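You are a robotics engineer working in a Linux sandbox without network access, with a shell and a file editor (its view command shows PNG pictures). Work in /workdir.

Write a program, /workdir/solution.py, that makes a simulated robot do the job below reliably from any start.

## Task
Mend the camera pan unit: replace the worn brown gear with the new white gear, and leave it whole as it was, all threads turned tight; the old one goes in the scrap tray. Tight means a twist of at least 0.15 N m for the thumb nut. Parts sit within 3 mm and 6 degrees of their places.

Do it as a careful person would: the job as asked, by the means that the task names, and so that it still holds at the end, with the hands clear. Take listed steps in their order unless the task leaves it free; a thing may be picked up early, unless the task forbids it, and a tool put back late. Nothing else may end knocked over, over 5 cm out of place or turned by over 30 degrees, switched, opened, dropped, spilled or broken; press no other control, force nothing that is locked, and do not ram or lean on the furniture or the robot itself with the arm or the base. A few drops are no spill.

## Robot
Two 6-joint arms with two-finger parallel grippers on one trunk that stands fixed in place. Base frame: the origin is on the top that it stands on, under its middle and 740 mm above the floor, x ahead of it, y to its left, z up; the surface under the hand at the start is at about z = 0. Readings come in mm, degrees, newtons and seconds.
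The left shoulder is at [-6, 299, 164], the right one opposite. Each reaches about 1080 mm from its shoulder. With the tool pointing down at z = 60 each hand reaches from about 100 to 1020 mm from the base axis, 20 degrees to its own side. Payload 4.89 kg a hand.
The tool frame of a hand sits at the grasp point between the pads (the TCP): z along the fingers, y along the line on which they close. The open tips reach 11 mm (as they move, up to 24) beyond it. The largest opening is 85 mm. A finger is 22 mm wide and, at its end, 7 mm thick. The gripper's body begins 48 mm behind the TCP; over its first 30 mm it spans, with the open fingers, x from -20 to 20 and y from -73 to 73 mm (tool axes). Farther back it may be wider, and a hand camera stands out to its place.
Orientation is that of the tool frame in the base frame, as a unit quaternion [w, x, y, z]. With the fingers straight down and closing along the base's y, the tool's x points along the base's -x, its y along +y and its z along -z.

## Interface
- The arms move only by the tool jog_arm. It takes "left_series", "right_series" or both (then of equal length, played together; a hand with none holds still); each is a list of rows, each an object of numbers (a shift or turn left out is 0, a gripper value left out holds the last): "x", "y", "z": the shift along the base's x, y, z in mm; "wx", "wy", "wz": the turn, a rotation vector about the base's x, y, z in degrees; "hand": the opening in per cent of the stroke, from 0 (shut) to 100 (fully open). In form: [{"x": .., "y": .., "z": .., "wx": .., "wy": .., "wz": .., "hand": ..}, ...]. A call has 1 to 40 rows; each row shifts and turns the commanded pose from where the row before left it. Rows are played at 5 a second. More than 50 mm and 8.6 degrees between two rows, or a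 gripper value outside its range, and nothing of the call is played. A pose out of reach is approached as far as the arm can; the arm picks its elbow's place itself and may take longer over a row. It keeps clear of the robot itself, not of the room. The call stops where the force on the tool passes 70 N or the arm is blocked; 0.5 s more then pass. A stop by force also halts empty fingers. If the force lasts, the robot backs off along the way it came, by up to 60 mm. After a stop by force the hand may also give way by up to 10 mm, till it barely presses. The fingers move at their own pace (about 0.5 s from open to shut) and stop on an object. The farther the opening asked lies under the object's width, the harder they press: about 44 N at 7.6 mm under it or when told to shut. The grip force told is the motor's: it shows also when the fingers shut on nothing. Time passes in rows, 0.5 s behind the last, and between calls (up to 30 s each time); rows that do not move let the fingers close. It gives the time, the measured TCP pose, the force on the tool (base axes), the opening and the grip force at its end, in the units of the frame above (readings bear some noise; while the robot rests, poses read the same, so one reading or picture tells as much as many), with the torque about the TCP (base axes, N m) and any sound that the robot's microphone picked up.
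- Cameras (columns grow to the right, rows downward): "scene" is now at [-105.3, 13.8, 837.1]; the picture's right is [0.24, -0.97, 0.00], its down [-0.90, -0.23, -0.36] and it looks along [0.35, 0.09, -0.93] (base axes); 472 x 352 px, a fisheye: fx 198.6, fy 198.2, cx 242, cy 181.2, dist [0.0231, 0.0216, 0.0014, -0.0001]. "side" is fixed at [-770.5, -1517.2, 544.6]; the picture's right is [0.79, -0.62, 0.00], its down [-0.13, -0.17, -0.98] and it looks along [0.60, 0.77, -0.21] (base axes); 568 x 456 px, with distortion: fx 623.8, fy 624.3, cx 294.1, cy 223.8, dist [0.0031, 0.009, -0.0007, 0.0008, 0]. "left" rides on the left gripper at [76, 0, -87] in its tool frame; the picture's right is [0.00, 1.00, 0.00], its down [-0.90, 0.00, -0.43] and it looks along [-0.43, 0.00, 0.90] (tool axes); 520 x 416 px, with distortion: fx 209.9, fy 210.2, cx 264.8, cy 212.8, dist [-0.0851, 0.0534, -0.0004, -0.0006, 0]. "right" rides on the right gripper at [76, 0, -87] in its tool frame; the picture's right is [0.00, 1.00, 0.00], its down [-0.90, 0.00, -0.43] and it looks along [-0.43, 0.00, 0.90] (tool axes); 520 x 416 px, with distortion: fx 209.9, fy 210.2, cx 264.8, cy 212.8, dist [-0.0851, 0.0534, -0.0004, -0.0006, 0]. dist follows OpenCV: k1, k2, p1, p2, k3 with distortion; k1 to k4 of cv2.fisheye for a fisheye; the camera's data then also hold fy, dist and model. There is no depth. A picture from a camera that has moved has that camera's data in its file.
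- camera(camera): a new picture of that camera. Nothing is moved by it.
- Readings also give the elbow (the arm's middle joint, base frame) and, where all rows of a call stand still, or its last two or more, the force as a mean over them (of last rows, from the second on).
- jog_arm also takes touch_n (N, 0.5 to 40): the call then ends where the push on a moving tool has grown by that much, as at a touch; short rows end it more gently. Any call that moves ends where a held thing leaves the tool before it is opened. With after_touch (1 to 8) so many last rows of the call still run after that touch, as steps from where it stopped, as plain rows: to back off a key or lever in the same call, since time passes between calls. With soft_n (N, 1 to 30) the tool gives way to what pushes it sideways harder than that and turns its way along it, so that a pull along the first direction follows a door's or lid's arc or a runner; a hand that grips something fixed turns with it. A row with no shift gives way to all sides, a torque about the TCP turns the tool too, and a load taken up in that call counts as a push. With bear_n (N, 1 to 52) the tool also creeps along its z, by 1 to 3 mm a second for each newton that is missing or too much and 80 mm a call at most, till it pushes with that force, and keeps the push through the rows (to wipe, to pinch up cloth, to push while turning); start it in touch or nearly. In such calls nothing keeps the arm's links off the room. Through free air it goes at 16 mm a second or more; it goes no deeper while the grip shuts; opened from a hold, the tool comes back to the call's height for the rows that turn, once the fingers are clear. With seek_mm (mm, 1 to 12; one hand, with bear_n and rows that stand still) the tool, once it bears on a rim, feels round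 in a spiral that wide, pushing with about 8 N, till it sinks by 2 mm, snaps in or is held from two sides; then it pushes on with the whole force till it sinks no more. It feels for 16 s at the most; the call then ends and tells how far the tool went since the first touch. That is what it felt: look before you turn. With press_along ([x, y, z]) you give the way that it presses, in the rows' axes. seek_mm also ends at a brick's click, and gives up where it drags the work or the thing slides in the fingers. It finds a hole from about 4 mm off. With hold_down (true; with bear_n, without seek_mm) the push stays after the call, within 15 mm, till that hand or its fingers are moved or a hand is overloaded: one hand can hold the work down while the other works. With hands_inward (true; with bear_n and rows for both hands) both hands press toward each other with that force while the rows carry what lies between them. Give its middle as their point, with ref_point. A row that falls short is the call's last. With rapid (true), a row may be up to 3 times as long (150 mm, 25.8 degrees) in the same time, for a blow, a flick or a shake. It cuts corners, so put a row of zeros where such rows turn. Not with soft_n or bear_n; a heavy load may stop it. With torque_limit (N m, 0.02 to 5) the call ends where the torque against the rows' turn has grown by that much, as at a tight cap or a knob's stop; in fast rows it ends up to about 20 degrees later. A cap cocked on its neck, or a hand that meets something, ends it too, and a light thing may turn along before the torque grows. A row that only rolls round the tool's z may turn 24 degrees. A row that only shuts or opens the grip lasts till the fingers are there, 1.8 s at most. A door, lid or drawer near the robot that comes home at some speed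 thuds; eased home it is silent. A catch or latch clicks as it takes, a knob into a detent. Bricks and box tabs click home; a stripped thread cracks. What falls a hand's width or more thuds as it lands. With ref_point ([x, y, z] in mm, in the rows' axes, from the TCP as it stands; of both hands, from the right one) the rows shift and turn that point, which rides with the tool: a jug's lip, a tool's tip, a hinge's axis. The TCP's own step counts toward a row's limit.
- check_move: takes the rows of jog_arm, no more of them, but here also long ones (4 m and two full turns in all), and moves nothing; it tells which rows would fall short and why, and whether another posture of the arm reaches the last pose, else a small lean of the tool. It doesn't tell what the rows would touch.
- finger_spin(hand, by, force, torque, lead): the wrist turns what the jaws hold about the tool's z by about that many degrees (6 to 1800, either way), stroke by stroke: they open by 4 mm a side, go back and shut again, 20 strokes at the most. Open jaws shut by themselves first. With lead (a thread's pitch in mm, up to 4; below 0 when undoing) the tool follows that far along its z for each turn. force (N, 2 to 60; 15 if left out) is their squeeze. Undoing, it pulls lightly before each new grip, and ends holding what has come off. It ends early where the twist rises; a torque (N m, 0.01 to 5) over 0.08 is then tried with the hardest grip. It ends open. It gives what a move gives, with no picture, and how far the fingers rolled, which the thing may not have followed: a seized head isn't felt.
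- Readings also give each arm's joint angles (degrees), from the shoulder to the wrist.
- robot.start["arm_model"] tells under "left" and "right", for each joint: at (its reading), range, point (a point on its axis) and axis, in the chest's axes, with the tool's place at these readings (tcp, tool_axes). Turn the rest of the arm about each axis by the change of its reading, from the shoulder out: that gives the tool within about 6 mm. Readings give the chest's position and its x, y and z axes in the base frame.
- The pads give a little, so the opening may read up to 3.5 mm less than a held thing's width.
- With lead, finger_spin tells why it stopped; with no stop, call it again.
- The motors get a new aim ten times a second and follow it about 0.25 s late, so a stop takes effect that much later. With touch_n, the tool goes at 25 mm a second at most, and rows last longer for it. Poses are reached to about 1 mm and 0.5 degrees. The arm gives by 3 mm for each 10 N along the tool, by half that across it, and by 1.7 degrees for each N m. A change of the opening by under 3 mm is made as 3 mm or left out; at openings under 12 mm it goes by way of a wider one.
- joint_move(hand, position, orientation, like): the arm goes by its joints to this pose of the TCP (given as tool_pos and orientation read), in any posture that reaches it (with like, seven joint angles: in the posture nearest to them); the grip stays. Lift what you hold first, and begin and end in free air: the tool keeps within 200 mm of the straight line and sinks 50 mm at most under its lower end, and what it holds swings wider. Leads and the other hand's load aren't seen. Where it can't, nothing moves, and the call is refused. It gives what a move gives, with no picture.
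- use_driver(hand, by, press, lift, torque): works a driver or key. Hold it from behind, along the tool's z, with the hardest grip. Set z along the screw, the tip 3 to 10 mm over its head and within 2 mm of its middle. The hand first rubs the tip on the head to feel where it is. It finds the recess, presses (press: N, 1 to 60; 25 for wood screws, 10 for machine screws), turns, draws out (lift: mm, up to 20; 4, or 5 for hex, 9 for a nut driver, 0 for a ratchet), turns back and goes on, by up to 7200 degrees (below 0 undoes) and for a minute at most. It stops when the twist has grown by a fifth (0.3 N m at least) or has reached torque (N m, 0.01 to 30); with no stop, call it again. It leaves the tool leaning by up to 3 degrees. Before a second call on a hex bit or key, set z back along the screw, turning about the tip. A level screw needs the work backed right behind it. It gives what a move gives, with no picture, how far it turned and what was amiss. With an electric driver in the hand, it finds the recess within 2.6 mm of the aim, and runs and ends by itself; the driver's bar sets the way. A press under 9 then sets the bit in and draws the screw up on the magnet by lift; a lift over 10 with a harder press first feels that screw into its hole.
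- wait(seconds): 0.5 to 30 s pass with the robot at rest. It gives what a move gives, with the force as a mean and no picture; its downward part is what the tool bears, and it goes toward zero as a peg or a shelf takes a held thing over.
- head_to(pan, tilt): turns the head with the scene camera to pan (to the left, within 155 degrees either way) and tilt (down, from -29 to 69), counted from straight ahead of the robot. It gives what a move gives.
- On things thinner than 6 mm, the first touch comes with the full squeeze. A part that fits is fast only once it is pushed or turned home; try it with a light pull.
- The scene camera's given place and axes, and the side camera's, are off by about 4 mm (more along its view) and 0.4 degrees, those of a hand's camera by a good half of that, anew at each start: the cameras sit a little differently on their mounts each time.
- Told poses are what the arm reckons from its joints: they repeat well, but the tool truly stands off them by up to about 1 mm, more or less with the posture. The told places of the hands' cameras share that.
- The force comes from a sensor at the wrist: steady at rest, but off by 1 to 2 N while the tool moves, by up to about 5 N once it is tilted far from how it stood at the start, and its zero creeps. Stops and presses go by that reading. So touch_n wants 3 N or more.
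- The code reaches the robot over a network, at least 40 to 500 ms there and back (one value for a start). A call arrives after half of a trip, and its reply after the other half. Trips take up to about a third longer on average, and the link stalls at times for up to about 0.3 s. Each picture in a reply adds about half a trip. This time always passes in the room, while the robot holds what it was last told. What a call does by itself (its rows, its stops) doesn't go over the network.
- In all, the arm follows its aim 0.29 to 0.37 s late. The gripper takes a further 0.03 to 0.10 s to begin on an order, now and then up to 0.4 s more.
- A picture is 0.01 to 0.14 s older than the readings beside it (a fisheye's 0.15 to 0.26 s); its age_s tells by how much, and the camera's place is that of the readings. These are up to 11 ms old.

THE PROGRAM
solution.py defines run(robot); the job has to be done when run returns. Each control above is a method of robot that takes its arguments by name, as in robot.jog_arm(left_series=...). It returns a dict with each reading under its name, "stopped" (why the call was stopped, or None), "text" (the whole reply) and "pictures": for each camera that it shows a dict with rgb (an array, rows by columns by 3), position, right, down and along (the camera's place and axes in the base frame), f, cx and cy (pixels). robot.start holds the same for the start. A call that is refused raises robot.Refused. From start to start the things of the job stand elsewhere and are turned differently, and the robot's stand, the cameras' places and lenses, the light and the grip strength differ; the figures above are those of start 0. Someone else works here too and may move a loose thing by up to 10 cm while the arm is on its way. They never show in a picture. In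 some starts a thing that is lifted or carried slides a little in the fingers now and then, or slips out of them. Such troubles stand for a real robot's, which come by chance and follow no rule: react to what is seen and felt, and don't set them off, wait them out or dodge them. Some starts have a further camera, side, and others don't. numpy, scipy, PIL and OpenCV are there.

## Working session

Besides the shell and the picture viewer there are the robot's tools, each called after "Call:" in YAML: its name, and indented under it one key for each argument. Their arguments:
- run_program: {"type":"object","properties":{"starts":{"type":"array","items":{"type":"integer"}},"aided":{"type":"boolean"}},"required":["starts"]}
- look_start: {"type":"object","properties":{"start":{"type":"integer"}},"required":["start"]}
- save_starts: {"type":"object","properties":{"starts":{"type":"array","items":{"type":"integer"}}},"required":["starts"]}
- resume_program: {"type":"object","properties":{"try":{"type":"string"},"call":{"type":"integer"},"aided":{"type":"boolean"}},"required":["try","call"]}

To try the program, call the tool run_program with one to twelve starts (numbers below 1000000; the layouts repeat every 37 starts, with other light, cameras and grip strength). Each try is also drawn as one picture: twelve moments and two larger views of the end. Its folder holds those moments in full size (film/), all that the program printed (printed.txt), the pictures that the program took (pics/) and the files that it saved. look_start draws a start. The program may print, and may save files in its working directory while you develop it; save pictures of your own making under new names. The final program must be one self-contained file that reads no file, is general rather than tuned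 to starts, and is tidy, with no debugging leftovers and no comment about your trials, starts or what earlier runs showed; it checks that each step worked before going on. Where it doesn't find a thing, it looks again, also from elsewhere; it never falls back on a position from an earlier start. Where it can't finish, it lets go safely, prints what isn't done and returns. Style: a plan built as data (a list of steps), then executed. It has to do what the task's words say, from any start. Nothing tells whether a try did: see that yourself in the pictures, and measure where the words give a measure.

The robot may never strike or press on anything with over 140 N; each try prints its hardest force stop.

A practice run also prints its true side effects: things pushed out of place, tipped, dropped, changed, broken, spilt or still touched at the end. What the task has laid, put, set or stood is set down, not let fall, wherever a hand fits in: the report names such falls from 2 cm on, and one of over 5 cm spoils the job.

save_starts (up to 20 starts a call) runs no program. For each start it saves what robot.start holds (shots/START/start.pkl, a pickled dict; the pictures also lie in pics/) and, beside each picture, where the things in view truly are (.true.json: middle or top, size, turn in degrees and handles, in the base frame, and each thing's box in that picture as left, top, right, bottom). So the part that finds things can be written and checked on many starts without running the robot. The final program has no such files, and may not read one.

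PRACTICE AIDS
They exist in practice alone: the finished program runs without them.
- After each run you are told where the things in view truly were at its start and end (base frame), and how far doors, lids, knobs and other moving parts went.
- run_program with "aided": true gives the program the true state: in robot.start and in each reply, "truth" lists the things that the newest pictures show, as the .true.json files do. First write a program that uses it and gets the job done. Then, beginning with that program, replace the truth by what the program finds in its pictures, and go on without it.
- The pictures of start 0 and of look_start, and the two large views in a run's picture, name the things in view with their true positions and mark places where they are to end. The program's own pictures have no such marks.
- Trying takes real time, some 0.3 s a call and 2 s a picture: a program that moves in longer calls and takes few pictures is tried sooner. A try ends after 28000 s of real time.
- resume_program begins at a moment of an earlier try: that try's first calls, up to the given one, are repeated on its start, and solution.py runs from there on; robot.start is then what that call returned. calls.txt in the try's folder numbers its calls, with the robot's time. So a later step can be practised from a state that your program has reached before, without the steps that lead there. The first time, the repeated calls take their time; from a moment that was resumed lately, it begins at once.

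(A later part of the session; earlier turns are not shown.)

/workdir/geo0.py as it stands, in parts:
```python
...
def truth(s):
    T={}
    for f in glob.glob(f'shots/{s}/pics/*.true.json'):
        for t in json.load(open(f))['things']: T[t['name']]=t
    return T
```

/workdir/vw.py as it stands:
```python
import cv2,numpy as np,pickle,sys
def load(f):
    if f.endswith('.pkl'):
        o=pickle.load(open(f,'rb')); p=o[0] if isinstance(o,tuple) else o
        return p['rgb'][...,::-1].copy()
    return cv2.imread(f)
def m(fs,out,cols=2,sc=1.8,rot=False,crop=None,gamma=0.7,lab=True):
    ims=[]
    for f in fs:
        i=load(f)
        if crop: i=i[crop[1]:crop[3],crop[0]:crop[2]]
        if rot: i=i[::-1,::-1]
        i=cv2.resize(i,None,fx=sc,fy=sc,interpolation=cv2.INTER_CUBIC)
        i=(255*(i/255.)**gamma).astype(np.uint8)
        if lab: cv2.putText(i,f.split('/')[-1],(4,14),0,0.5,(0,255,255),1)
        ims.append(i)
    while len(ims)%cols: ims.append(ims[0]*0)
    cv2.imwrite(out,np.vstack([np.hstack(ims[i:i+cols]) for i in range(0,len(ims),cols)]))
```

```bash
mkdir -p /workdir/src && cd /workdir/src && cat > a_head.py <<'EOF'
"""Mend the camera pan unit: swap the worn brown gear for the new white one.

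Lengths are in mm and angles in degrees, in the robot's base frame. The unit's own frame has
u along its row of axles (from the motor towards the output shaft) and v to the left of that.
"""
import itertools
from dataclasses import dataclass, replace

import cv2
import numpy as np
from scipy import ndimage
from scipy.optimize import least_squares
from scipy.spatial.transform import Rotation


class Trouble(Exception):
    """A step did not work out."""


def wrap(angle):
    return (angle + 180.0) % 360.0 - 180.0


def along(angle):
    return np.array([np.cos(np.radians(angle)), np.sin(np.radians(angle))])


def turned(points, angle):
    """Plane points turned about the origin."""
    c, s = along(angle)
    return np.asarray(points, float) @ np.array([[c, s], [-s, c]])


def at_height(xy, z):
    xy = np.asarray(xy, float)[..., :2]
    return np.concatenate([xy, np.broadcast_to(z, xy.shape[:-1])[..., None]], -1)
EOF
cat > b_arm.py <<'EOF'


# ------------------------------------------------------------------------------------------ arms

def tool_axes(yaw):
    """Fingers straight down, closing across `yaw`; the hand camera is on the side opposite to `yaw`."""
    return Rotation.from_euler("z", yaw, degrees=True).as_matrix() @ np.diag([-1.0, 1.0, -1.0])


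class Arm:
    """One arm, with the fingers always pointing down, so that a pose is a point and a yaw."""

    WRIST_OFFSET = 134.0
    TWIST_LIMIT = 168.0
    STROKE = 85.0

    def __init__(self, robot, side):
        self.robot, self.side = robot, side
        self.sign = 1.0 if side == "left" else -1.0
        self.base = np.array(robot.start["arm_model"][side]["point"][0][:2])
        self.read(robot.start, trust=1.0)

    def read(self, reply, trust):
        """Take over a reply's readings and draw the reckoned commanded pose towards them."""
        w, x, y, z = reply[self.side + "_orientation"]
        self.pos = np.array(reply[self.side + "_tool_pos"], float)
        self.axes = Rotation.from_quat([x, y, z, w]).as_matrix()
        self.force = np.array(reply[self.side + "_wrist_force"], float)
        self.width = reply[self.side + "_grip_width"]
        self.stopped, self.text = reply["stopped"], reply["text"]
        if trust == 1.0:
            self.aim, self.aim_axes = self.pos.copy(), self.axes.copy()
        else:
            drift = Rotation.from_matrix(self.axes @ self.aim_axes.T).as_rotvec()
            self.aim = self.aim + trust * (self.pos - self.aim)
            self.aim_axes = Rotation.from_rotvec(trust * drift).as_matrix() @ self.aim_axes

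    @property
    def yaw(self):
        return np.degrees(np.arctan2(-self.axes[1, 0], -self.axes[0, 0]))

    def radius(self, point):
        return np.linalg.norm(np.asarray(point)[..., :2] - self.base, axis=-1)

    def heading(self, point):
        """The way the arm points when the tool is at `point`."""
        dx, dy = np.asarray(point)[:2] - self.base
        aside = np.arcsin(min(self.WRIST_OFFSET / np.hypot(dx, dy), 1.0))
        return np.degrees(np.arctan2(dy, dx) + self.sign * aside)

    def twist(self, point, yaw):
        return wrap(yaw - self.heading(point))

    def rows_to(self, point, yaw, step):
        """Rows along a straight line, with the wrist turning the way round that it is free to."""
        twists = self.twist(self.aim, self.yaw), self.twist(point, yaw)
        for count in itertools.count(1):
            path = np.linspace(self.aim, point, count + 1)
            yaws = np.unwrap([self.heading(p) for p in path], period=360) + np.linspace(*twists, count + 1)
            if np.linalg.norm(path[1] - path[0]) <= step and np.abs(np.diff(yaws)).max() <= 7.5:
                break
        axes = [self.aim_axes] + [tool_axes(a) for a in yaws[1:]]
        return [np.r_[path[i + 1] - path[i], Rotation.from_matrix(axes[i + 1] @ axes[i].T).as_rotvec(degrees=True)]
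                for i in range(count)]

    def series(self, rows, opening=None):
        extra = {} if opening is None else {"hand": 100.0 * opening / self.STROKE}
        return {self.side + "_series": [dict(zip(("x", "y", "z", "wx", "wy", "wz"), map(float, row)), **extra)
                                        for row in rows]}

    def play(self, rows, opening=None, **options):
        """Play rows of six numbers; tells whether they ran to their end."""
        for first in range(0, len(rows), 40):
            batch = rows[first:first + 40]
            reply = self.robot.jog_arm(**self.series(batch, opening), **options)
            for row in batch:
                self.aim = self.aim + row[:3]
                self.aim_axes = Rotation.from_rotvec(row[3:], degrees=True).as_matrix() @ self.aim_axes
            upset = reply["stopped"] or "bear_n" in options or "out of reach" in reply["text"]
            self.read(reply, trust=1.0 if upset else 0.2)
            if self.stopped:
                return False
        return True

    def move(self, point, yaw, opening=None, step=45.0, **options):
        point = np.asarray(point, float)
        done = self.play(self.rows_to(point, yaw, step), opening, **options)
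        return done and np.linalg.norm(self.pos - point) < 3.0 and abs(wrap(self.yaw - yaw)) < 2.0

    def set_opening(self, opening):
        self.play([np.zeros(6)], opening)

    def reaches(self, poses):
        """Whether the tool can pass through these (point, yaw) poses, by the robot's own reckoning."""
        rows, last, last_twist = [], self.aim, self.twist(self.aim, self.yaw)
        for point, yaw in poses:
            twist = self.twist(point, yaw)
            if abs(twist) > self.TWIST_LIMIT or not 215.0 < self.radius(point) < 925.0:
                return False
            turn = wrap(self.heading(point) - self.heading(last)) + twist - last_twist
            rows.append(np.r_[point - last, 0.0, 0.0, turn])
            last, last_twist = point, twist
        return "fall short" not in self.robot.check_move(**self.series(rows))["text"]

    def rest(self):
        """Fold up over the arm's own base, out of the way of the other arm and of the head camera."""
        heading = -60.0 * self.sign
        point = at_height(self.base + turned([240.0, -self.sign * self.WRIST_OFFSET], heading), 680.0)
        return self.move(point, heading)
EOF
cat > dev.py <<'EOF'


# ---- development only
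import pickle as _pickle


class Logged:
    """Wraps the robot: prints each call in short and saves each picture with readings and truth."""

    def __init__(self, robot):
        self._r, self.start, self.Refused = robot, robot.start, robot.Refused
        self.last, self.n, self.tag, self.truth, self.known = robot.start, 0, "", [], {}

    def _line(self, name, kw, o):
        side = kw.get("hand") or ("left" if "left_series" in kw else "right")
        skip = ("t:", "left_", "right_", "chest", "head", "left joints", "right joints")
        ex = " | ".join(l for l in o["text"].split("\n") if not l.startswith(skip))
        ex = ex.replace("the force on the tool changed by as much as was asked; the commanded pose now lies on the row's line, as far along as the tool got", "TOUCH")
        ex = ex.replace("; the commanded pose is now the measured one", "")
        opt = {k: v for k, v in kw.items() if not k.endswith("series") and k != "hand"}
        q = o[side + "_orientation"]; R = Rotation.from_quat([q[1], q[2], q[3], q[0]]).as_matrix()
        print("  #%d %.0fs %s %s %s yaw %.1f F%s M%s w%.1f %s %s" % (self.n, o["t"], name, side[0], o[side + "_tool_pos"], np.degrees(np.arctan2(-R[1, 0], -R[0, 0])),
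              o[side + "_wrist_force"], o[side + "_moment"], o[side + "_grip_width"], opt or "", ex))

    def __getattr__(self, name):
        def call(**kw):
            o = getattr(self._r, name)(**kw)
            self.n += 1
            if name == "camera":
                p = dict(o["pictures"][kw["camera"]]); p["png"] = cv2.imencode(".png", p.pop("rgb"))[1]
                self.truth = o.get("truth", [])
                for t in self.truth:
                    self.known[t["name"]] = t
                r = {k: v for k, v in self.last.items() if k not in ("pictures", "truth", "arm_model")}
                _pickle.dump((p, r, self.truth, kw["camera"]), open("p%03d_%s.pkl" % (self.n, self.tag.replace(" ", "-")), "wb"))
                print("  #%d picture %s %s" % (self.n, kw["camera"], self.tag))
            elif name == "check_move":
                if "fall short" in o["text"]:
                    print("  #%d check: %s" % (self.n, o["text"][:140].replace("\n", " ")))
            else:
                self.last = o
                if name in ("jog_arm", "finger_spin"):
                    self._line(name[:4], kw, o)
            return o
        return call

    def tell(self, *names):
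        for t in self.truth:
            if any(n in t["name"] for n in names):
                print("     T", t["name"], t.get("centre") or t.get("top"), t.get("yaw"), t.get("tilt"), t.get("foot_top_z"))
EOF
cat > x_survey.py <<'EOF'


def run(robot):
    r = Logged(robot)
    arms = {s: Arm(r, s) for s in ("left", "right")}
    def shot(cam, tag, *names):
        r.tag = tag; r.camera(camera=cam); r.tell(*names)
    for a in sorted(arms.values(), key=lambda a: a.radius(a.pos)):
        a.move(at_height(a.pos, 520), a.yaw); a.rest()
    r.head_to(pan=0, tilt=69)
    shot("scene", "scene", "housing", "white", "tray", "leaflet", "rest"); shot("left", "idleL"); shot("right", "idleR")
    K = r.known
    H = np.array(K["pan unit housing"]["centre"][:2]); hy = K["pan unit housing"]["yaw"]
    W = np.array(K["white gear"]["centre"][:2])
    work = max(arms.values(), key=lambda a: a.radius(W))
    a = work
    def look(xy, z, yaw, tag, *names, off=76):
        p = at_height(xy + off * along(yaw), z)
        if a.reaches([(p, yaw)]):
            a.move(p, yaw); shot(a.side, tag, *names); return True
        print("no reach", tag)
    a.move(at_height(H, 400), a.heading(H))
    look(H, 300, a.heading(H), "unithigh", "housing", "white", off=40)
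    H = np.array(K["pan unit housing"]["centre"][:2]); hy = K["pan unit housing"]["yaw"]
    yaws = sorted([hy + k for k in (0, 90, 180, 270)], key=lambda y: a.twist(H, y))
    for i, y in enumerate(yaws):
        look(H, 175, y, "unit%d" % i, "housing", off=76 if (y - hy) % 180 else 50)
    a.move(at_height(a.pos, 300), a.yaw)
    look(H, 300, a.heading(H), "unithigh2", "housing", "white", off=40)
    W = np.array(K["white gear"]["centre"][:2])
    for k in (0, 45, -45, 90, -90, 135, -135):
        y = a.heading(W) + k
        if a.reaches([(at_height(W + 76 * along(y), 150), y), (at_height(W, 150), y), (at_height(W, 37), y)]):
            break
    else:
        print("white gear out of reach"); return
    a.move(at_height(W + 76 * along(y), 200), y)
    look(W, 120, y, "white", "white", "spares")
    W = np.array(K["white gear"]["centre"][:2])
    a.move(at_height(W, 120), y, 30); shot(a.side, "whiteabove", "white", "spares")
    W = np.array(K["white gear"]["centre"][:2])
    a.move(at_height(W, 70), y); a.move(at_height(W, 37), y, step=5, touch_n=6); a.set_opening(0); shot(a.side, "whitegrip", "white")
    a.move(at_height(W, 185), y, step=25); shot(a.side, "whiteair", "white")
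    a.move(at_height(H, 200), y); shot(a.side, "whiteair2", "white", "housing")
    a.move(at_height(W, 185), y); shot(a.side, "whiteair3", "white")
    a.move(at_height(W, 50), y); a.move(at_height(W, 30), y, step=4, touch_n=3); a.set_opening(30); a.move(at_height(W, 185), y)
    shot("scene", "scene2", "housing", "white", "tray", "leaflet", "rest")
EOF
cd .. && cat src/a_head.py src/b_arm.py src/dev.py src/x_survey.py > solution.py && python3 -c "import solution"
```

```text
(no output)
```

Call:
run_program:
  starts: [0,1,2]
  aided: true

```text
start 0: the program ran to its end; ended at 67 s after 50 calls; force stops 0; side effects: none; picture: runs/015_start0/film.png
truly, at the start (base frame, mm): pan unit housing middle [167.0, -79.0, 48.0], turned -59.0 degrees; white gear middle [189.0, 235.0, 15.0], turned -129.0 degrees; blue gear middle [168.0, -81.0, 65.0], turned -59.0 degrees; brass output gear middle [184.0, -108.0, 87.0], turned -59.0 degrees; bearing plate middle [167.0, -79.0, 81.0], turned -59.0 degrees; thumb nut middle [128.0, -12.0, 92.0], turned -59.0 degrees; study camera middle [179.0, -111.0, 123.0], turned -59.0 degrees; worn brown gear middle [153.0, -56.0, 57.0], turned -59.0 degrees; pan scrap top [349.0, -318.0, 4.0], turned -90.0 degrees; pan unit leaflet middle [482.0, -2.0, 133.0], turned -93.0 degrees; scrap tray middle [349.0, -318.0, 9.0], turned -90.0 degrees
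truly, at the end (base frame, mm): pan unit housing middle [167.0, -79.0, 48.0], turned -59.0 degrees; white gear middle [189.0, 234.0, 15.0], turned -129.0 degrees; blue gear middle [168.0, -81.0, 65.0], turned -59.0 degrees; brass output gear middle [184.0, -108.0, 87.0], turned -59.0 degrees; bearing plate middle [167.0, -79.0, 81.0], turned -59.0 degrees; thumb nut middle [128.0, -12.0, 92.0], turned -59.0 degrees; study camera middle [179.0, -111.0, 123.0], turned -59.0 degrees; worn brown gear middle [153.0, -56.0, 57.0], turned -59.0 degrees; pan scrap top [349.0, -318.0, 4.0], turned -90.0 degrees; spares tray middle [189.0, 235.0, 9.0], turned -129.0 degrees; pan unit leaflet middle [482.0, -2.0, 133.0], turned -93.0 degrees
-0.05, -0.03, -0.02] w85.3  
  #28 picture right unithigh2
     T pan unit housing [167.0, -79.0, 48.0] -59.0 0 [0.0, 96.0]
     T white gear [189.0, 235.0, 15.0] -129.0 0 [4.0, 26.0]
  #30 45s jog_ r [217.9, 306.7, 201.0] yaw 67.4 F[0.7, 0.0, -0.2] M[0.02, 0.08, -0.01] w85.3  
  #32 46s jog_ r [218.3, 306.0, 121.3] yaw 67.4 F[-0.6, 0.1, -0.3] M[-0.01, -0.11, 0.0] w85.3  
  #33 picture right white
     T white gear [189.0, 235.0, 15.0] -129.0 0 [4.0, 26.0]
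     T spares tray [189.0, 235.0, 9.0] -129.0 0 [0.0, 18.0]
  #34 47s jog_ r [188.9, 235.6, 121.0] yaw 67.4 F[-0.2, 1.4, -1.2] M[-0.2, -0.01, -0.04] w29.9  
  #35 picture right whiteabove
     T white gear [189.0, 235.0, 15.0] -129.0 0 [4.0, 26.0]
     T spares tray [189.0, 235.0, 9.0] -129.0 0 [0.0, 18.0]
  #36 49s jog_ r [189.0, 235.1, 70.5] yaw 67.4 F[-0.9, 0.1, 0.3] M[-0.01, -0.15, -0.01] w29.9  
  #37 51s jog_ r [189.0, 235.8, 38.1] yaw 67.4 F[0.0, 0.7, 0.1] M[-0.07, 0.02, -0.01] w29.9 {'touch_n': 6} 
  #38 52s jog_ r [189.0, 235.8, 38.2] yaw 67.4 F[0.0, 1.0, 0.8] M[-0.16, 0.01, 0.0] w11.9  
  #39 picture right whitegrip
     T white gear [188.0, 235.0, 15.0] -129.0 1 [4.0, 26.0]
  #40 55s jog_ r [188.8, 235.2, 185.0] yaw 67.4 F[-0.6, 0.3, -1.1] M[-0.03, -0.07, -0.02] w11.9  
  #41 picture right whiteair
     T white gear [188.0, 235.0, 162.0] -129.0 1 [151.0, 173.0]
  #42 57s jog_ r [167.3, -79.0, 200.0] yaw 67.3 F[-0.7, 0.6, -0.3] M[-0.08, -0.1, -0.01] w11.9  
  #43 picture right whiteair2
     T pan unit housing [167.0, -79.0, 48.0] -59.0 0 [0.0, 96.0]
     T white gear [167.0, -80.0, 178.0] -129.0 1 [167.0, 189.0]
  #44 60s jog_ r [188.6, 234.7, 185.1] yaw 67.3 F[-1.0, 0.2, 0.3] M[-0.03, -0.17, -0.02] w11.9  
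  #45 picture right whiteair3
     T white gear [188.0, 234.0, 162.0] -129.0 0 [151.0, 173.0]
  #46 62s jog_ r [189.2, 235.1, 50.5] yaw 67.3 F[0.6, 0.8, -0.8] M[-0.1, 0.09, 0.01] w11.9  
  #47 64s jog_ r [189.3, 235.2, 38.3] yaw 67.3 F[-1.2, 0.7, 0.7] M[-0.04, -0.21, 0.01] w11.9 {'touch_n': 3} stopped in row 6 (right hand): TOUCH
  #48 65s jog_ r [189.2, 235.2, 38.2] yaw 67.3 F[-1.4, 0.4, 0.4] M[-0.04, -0.2, 0.0] w29.9  
  #49 67s jog_ r [188.7, 234.6, 185.0] yaw 67.3 F[-0.3, 1.2, -0.8] M[-0.16, -0.07, -0.07] w29.9  
  #50 picture scene scene2
     T pan unit housing [167.0, -79.0, 48.0] -59.0 0 [0.0, 96.0]
     T white gear [189.0, 234.0, 15.0] -129.0 0 [4.0, 26.0]
     T spares tray [189.0, 235.0, 9.0] -129.0 0 [0.0, 18.0]
     T pan unit leaflet [482.0, -2.0, 133.0] -93.0 0 [0.0, 265.0]

start 1: the program ran to its end; ended at 37 s after 32 calls; force stops 0; side effects: none; picture: runs/015_start1/film.png
truly, at the start (base frame, mm): pan unit housing middle [261.0, 128.0, 48.0], turned -129.0 degrees; white gear middle [200.0, 379.0, 15.0], turned -87.0 degrees; blue gear middle [260.0, 127.0, 65.0], turned -129.0 degrees; brass output gear middle [241.0, 102.0, 87.0], turned -129.0 degrees; bearing plate middle [261.0, 128.0, 81.0], turned -129.0 degrees; thumb nut middle [310.0, 189.0, 92.0], turned -129.0 degrees; thumb nut middle [213.0, 67.0, 92.0], turned -129.0 degrees; study camera middle [236.0, 106.0, 123.0], turned -129.0 degrees; worn brown gear middle [278.0, 149.0, 57.0], turned -129.0 degrees; pan scrap top [203.0, -135.0, 4.0], turned -6.0 degrees; pan unit leaflet middle [513.0, -24.0, 133.0], turned -95.0 degrees; scrap tray middle [203.0, -135.0, 9.0], turned -6.0 degrees
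truly, at the end (base frame, mm): pan unit housing middle [261.0, 128.0, 48.0], turned -129.0 degrees; white gear middle [200.0, 379.0, 15.0], turned -87.0 degrees; blue gear middle [260.0, 127.0, 65.0], turned -129.0 degrees; brass output gear middle [241.0, 102.0, 87.0], turned -129.0 degrees; bearing plate middle [261.0, 128.0, 81.0], turned -129.0 degrees; thumb nut middle [310.0, 189.0, 92.0], turned -129.0 degrees; thumb nut middle [213.0, 67.0, 92.0], turned -129.0 degrees; study camera middle [236.0, 106.0, 123.0], turned -129.0 degrees; worn brown gear middle [278.0, 149.0, 57.0], turned -129.0 degrees; pan scrap top [203.0, -135.0, 4.0], turned -6.0 degrees; pan unit leaflet middle [513.0, -24.0, 133.0], turned -95.0 degrees; spares tray middle [200.0, 379.0, 9.0], turned -87.0 degrees; scrap tray middle [203.0, -135.0, 9.0], turned -6.0 degrees
0] -129.0 0 [0.0, 96.0]
     T white gear [200.0, 379.0, 15.0] -87.0 0 [4.0, 26.0]
  #7 picture left idleL
  #8 picture right idleR
  #9 18s jog_ r [260.4, 127.5, 399.4] yaw 56.8 F[-0.2, -0.3, 0.4] M[0.05, -0.03, 0.02] w85.2  
  #11 19s jog_ r [283.2, 161.7, 299.5] yaw 56.8 F[-0.2, 0.3, 0.5] M[-0.05, -0.03, 0.01] w85.2  
  #12 picture right unithigh
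     T pan unit housing [261.0, 128.0, 48.0] -129.0 0 [0.0, 96.0]
     T white gear [200.0, 379.0, 15.0] -87.0 0 [4.0, 26.0]
  #14 23s jog_ r [318.9, 79.6, 175.3] yaw -39.2 F[0.0, -0.1, 0.5] M[0.03, 0.0, 0.0] w85.2  
  #15 picture right unit0
     T pan unit housing [261.0, 128.0, 48.0] -129.0 0 [0.0, 96.0]
  #17 27s jog_ r [292.4, 167.3, 175.4] yaw 50.9 F[-0.1, -0.2, 0.0] M[0.04, -0.02, 0.0] w85.2  
  #18 picture right unit1
     T pan unit housing [261.0, 128.0, 48.0] -129.0 0 [0.0, 96.0]
  #20 31s jog_ r [201.2, 175.7, 175.6] yaw 140.7 F[-0.4, 0.3, -0.1] M[-0.03, -0.05, 0.0] w85.2  
  #21 picture right unit2
     T pan unit housing [261.0, 128.0, 48.0] -129.0 0 [0.0, 96.0]
no reach unit3
  #22 32s jog_ r [200.6, 176.0, 299.4] yaw 140.7 F[0.0, 0.3, 0.0] M[-0.04, 0.01, -0.01] w85.2  
  #24 36s jog_ r [282.4, 162.0, 299.6] yaw 56.8 F[-0.2, 0.0, 0.1] M[-0.01, -0.01, 0.0] w85.2  
  #25 picture right unithigh2
     T pan unit housing [261.0, 128.0, 48.0] -129.0 0 [0.0, 96.0]
     T white gear [200.0, 379.0, 15.0] -87.0 0 [4.0, 26.0]
  #26 check: right hand would fall short: row 2, 3 (row 2: the arm would meet the other arm; short by 8.0 mm and 0.0 degrees; no clear posture reaches th
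  #27 check: right hand would fall short: row 1, 2, 3 (row 1: the arm would meet the other arm; short by 64.0 mm and 11.0 degrees; no clear posture reach
  #28 check: right hand would fall short: row 3 (row 3: the arm would meet the robot's body; short by 5.0 mm and 0.0 degrees; no clear posture reaches th
  #29 check: right hand would fall short: row 1 (row 1: the arm would meet the other arm; short by 31.0 mm and 10.0 degrees; another posture of the arm r
  #30 check: right hand would fall short: row 3 (row 3: the arm would meet the other arm; short by 101.0 mm and 0.0 degrees; no clear posture reaches the
  #31 check: right hand would fall short: row 1, 2, 3 (row 1: the arm would meet the other arm; short by 30.0 mm and 16.0 degrees; no clear posture reach
  #32 check: right hand would fall short: row 3 (row 3: the arm would meet the robot's body; short by 8.0 mm and 0.0 degrees; no clear posture reaches th
white gear out of reach

start 2: the program ran to its end; ended at 70 s after 50 calls; force stops 0; side effects: none; picture: runs/015_start2/film.png
truly, at the start (base frame, mm): pan unit housing middle [146.0, -116.0, 48.0], turned -104.0 degrees; white gear middle [133.0, 127.0, 15.0], turned -92.0 degrees; blue gear middle [145.0, -118.0, 65.0], turned -104.0 degrees; brass output gear middle [138.0, -148.0, 87.0], turned -104.0 degrees; bearing plate middle [146.0, -116.0, 81.0], turned -104.0 degrees; thumb nut middle [164.0, -40.0, 92.0], turned -104.0 degrees; thumb nut middle [127.0, -192.0, 92.0], turned -104.0 degrees; study camera middle [132.0, -146.0, 123.0], turned -104.0 degrees; worn brown gear middle [152.0, -90.0, 57.0], turned -104.0 degrees; pan scrap top [286.0, -430.0, 4.0], turned -75.0 degrees; pan unit leaflet middle [405.0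, -35.0, 133.0], turned -93.0 degrees; scrap tray middle [286.0, -430.0, 9.0], turned -75.0 degrees
truly, at the end (base frame, mm): pan unit housing middle [146.0, -116.0, 48.0], turned -104.0 degrees; white gear middle [133.0, 127.0, 15.0], turned -93.0 degrees; bearing plate middle [146.0, -116.0, 81.0], turned -104.0 degrees; thumb nut middle [164.0, -40.0, 92.0], turned -104.0 degrees; thumb nut middle [127.0, -192.0, 92.0], turned -104.0 degrees; study camera middle [132.0, -146.0, 123.0], turned -104.0 degrees; worn brown gear middle [152.0, -90.0, 57.0], turned -104.0 degrees; pan scrap top [286.0, -430.0, 4.0], turned -75.0 degrees; spares tray middle [133.0, 127.0, 9.0], turned -92.0 degrees; pan unit leaflet middle [405.0, -35.0, 133.0], turned -93.0 degrees
[0.1, 0.3, -0.7] M[-0.06, 0.03, 0.01] w85.2  
  #28 picture right unithigh2
     T pan unit housing [146.0, -116.0, 48.0] -104.0 0 [0.0, 96.0]
     T white gear [133.0, 127.0, 15.0] -92.0 0 [4.0, 26.0]
  #30 46s jog_ r [160.2, 196.8, 200.1] yaw 68.4 F[0.0, 0.6, 0.9] M[-0.07, 0.0, 0.01] w85.2  
  #32 48s jog_ r [160.5, 197.8, 120.3] yaw 68.4 F[-0.3, 0.1, 0.0] M[-0.01, -0.03, 0.01] w85.2  
  #33 picture right white
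     T white gear [133.0, 127.0, 15.0] -92.0 0 [4.0, 26.0]
     T spares tray [133.0, 127.0, 9.0] -92.0 0 [0.0, 18.0]
  #34 50s jog_ r [132.6, 127.3, 120.2] yaw 68.2 F[-0.1, 0.3, -0.3] M[-0.04, 0.0, 0.0] w30.4  
  #35 picture right whiteabove
     T white gear [133.0, 127.0, 15.0] -92.0 0 [4.0, 26.0]
     T spares tray [133.0, 127.0, 9.0] -92.0 0 [0.0, 18.0]
  #36 51s jog_ r [132.7, 127.1, 70.6] yaw 68.4 F[-0.6, 0.5, 0.4] M[-0.06, -0.09, 0.01] w30.4  
  #37 54s jog_ r [132.6, 127.0, 37.3] yaw 68.4 F[-0.1, -0.1, 0.5] M[0.01, -0.01, 0.01] w30.4 {'touch_n': 6} 
  #38 55s jog_ r [132.6, 127.0, 37.3] yaw 68.4 F[-0.5, 0.0, 1.2] M[-0.01, -0.05, 0.01] w12.0  
  #39 picture right whitegrip
     T white gear [133.0, 127.0, 15.0] -92.0 0 [4.0, 26.0]
  #40 58s jog_ r [132.8, 127.1, 185.3] yaw 68.4 F[-0.3, -0.4, -1.0] M[0.05, -0.05, 0.01] w12.0  
  #41 picture right whiteair
     T white gear [133.0, 127.0, 163.0] -92.0 0 [152.0, 175.0]
  #42 60s jog_ r [145.7, -115.8, 199.9] yaw 68.2 F[-0.6, -0.1, -1.4] M[0.03, -0.07, 0.0] w12.0  
  #43 picture right whiteair2
     T pan unit housing [146.0, -116.0, 48.0] -104.0 0 [0.0, 96.0]
     T white gear [146.0, -116.0, 178.0] -92.0 1 [166.0, 189.0]
  #44 63s jog_ r [132.0, 126.9, 184.4] yaw 68.2 F[0.1, 0.1, -0.6] M[0.0, 0.03, 0.0] w12.0  
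  #45 picture right whiteair3
     T white gear [132.0, 127.0, 162.0] -92.0 0 [151.0, 173.0]
  #46 65s jog_ r [132.8, 126.7, 50.5] yaw 68.2 F[0.1, -0.7, 0.3] M[0.11, 0.02, 0.01] w12.0  
  #47 67s jog_ r [132.9, 126.9, 37.2] yaw 68.2 F[0.3, 0.3, 0.7] M[-0.01, 0.05, 0.01] w12.0 {'touch_n': 3} stopped in row 6 (right hand): TOUCH
  #48 68s jog_ r [132.9, 126.8, 37.2] yaw 68.2 F[0.4, 0.1, 0.0] M[0.0, 0.06, 0.02] w30.0  
  #49 70s jog_ r [133.1, 127.1, 185.6] yaw 68.2 F[-0.7, 0.1, -0.2] M[-0.02, -0.09, 0.0] w30.0  
  #50 picture scene scene2
     T pan unit housing [146.0, -116.0, 48.0] -104.0 0 [0.0, 96.0]
     T white gear [133.0, 127.0, 15.0] -93.0 0 [4.0, 26.0]
     T spares tray [133.0, 127.0, 9.0] -92.0 0 [0.0, 18.0]
     T pan unit leaflet [405.0, -35.0, 133.0] -93.0 0 [0.0, 265.0]
```

```bash
cd /workdir && python3 - <<'EOF'
s=open('src/dev.py').read()
s=s.replace("import pickle as _pickle\n","import pickle as _pickle\n\n\ndef log(*a):\n    with open('log.txt', 'a') as f:\n        print(*a, file=f)\n")
s=s.replace('        print("  #','        log("  #').replace('    print("     T"','    log("     T"')
open('src/dev.py','w').write(s)
s=open('src/x_survey.py').read()
a=s.index("    for k in (0, 45, -45"); b=s.index('    a.move(at_height(W, 70), y)')
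s=s[:a]+'''    KS = (0, 30, -30, 60, -60, 90, -90, 120, -120, 150, -150)
    for k in KS:
        y = a.heading(W) + k
        if a.reaches([(at_height(W + 76 * along(y), 200), y), (at_height(W + 76 * along(y), 120), y)]):
            break
    else:
        print("white gear cannot be looked at"); return
    a.move(at_height(W + 76 * along(y), 200), y)
    look(W, 120, y, "white", "white", "spares")
    a.move(at_height(a.pos, 200), y)
    W = np.array(K["white gear"]["centre"][:2])
    for k in KS:
        y = a.heading(W) + k
        if a.reaches([(at_height(W, 200), y), (at_height(W, 37), y)]):
            break
    else:
        print("white gear out of reach"); return
    a.move(at_height(W, 200), y, 30); a.move(at_height(W, 120), y); shot(a.side, "whiteabove", "white", "spares")
    W = np.array(K["white gear"]["centre"][:2])
'''+s[b:]
s=s.replace('print("no reach"','log("no reach"')
open('src/x_survey.py','w').write(s)
EOF
cat src/a_head.py src/b_arm.py src/dev.py src/x_survey.py > solution.py && python3 -c "import solution" && grep -n "print(" solution.py; python3 - <<'EOF'
import re
s=open('/workdir/vw.py').read()
s=s.replace("        return p['rgb'][...,::-1].copy()","        return (p['rgb'] if 'rgb' in p else cv2.imdecode(p['png'],1))[...,::-1].copy()")
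open('/workdir/vw.py','w').write(s)
EOF
python3 -c "
from vw import m
import glob
m(sorted(glob.glob('runs/015_start0/p0*.pkl'))[1:13],'v/a.png',cols=4,sc=0.9)
"
```

```text
154:        print(*a, file=f)
237:        print("white gear cannot be looked at"); return
247:        print("white gear out of reach"); return
```

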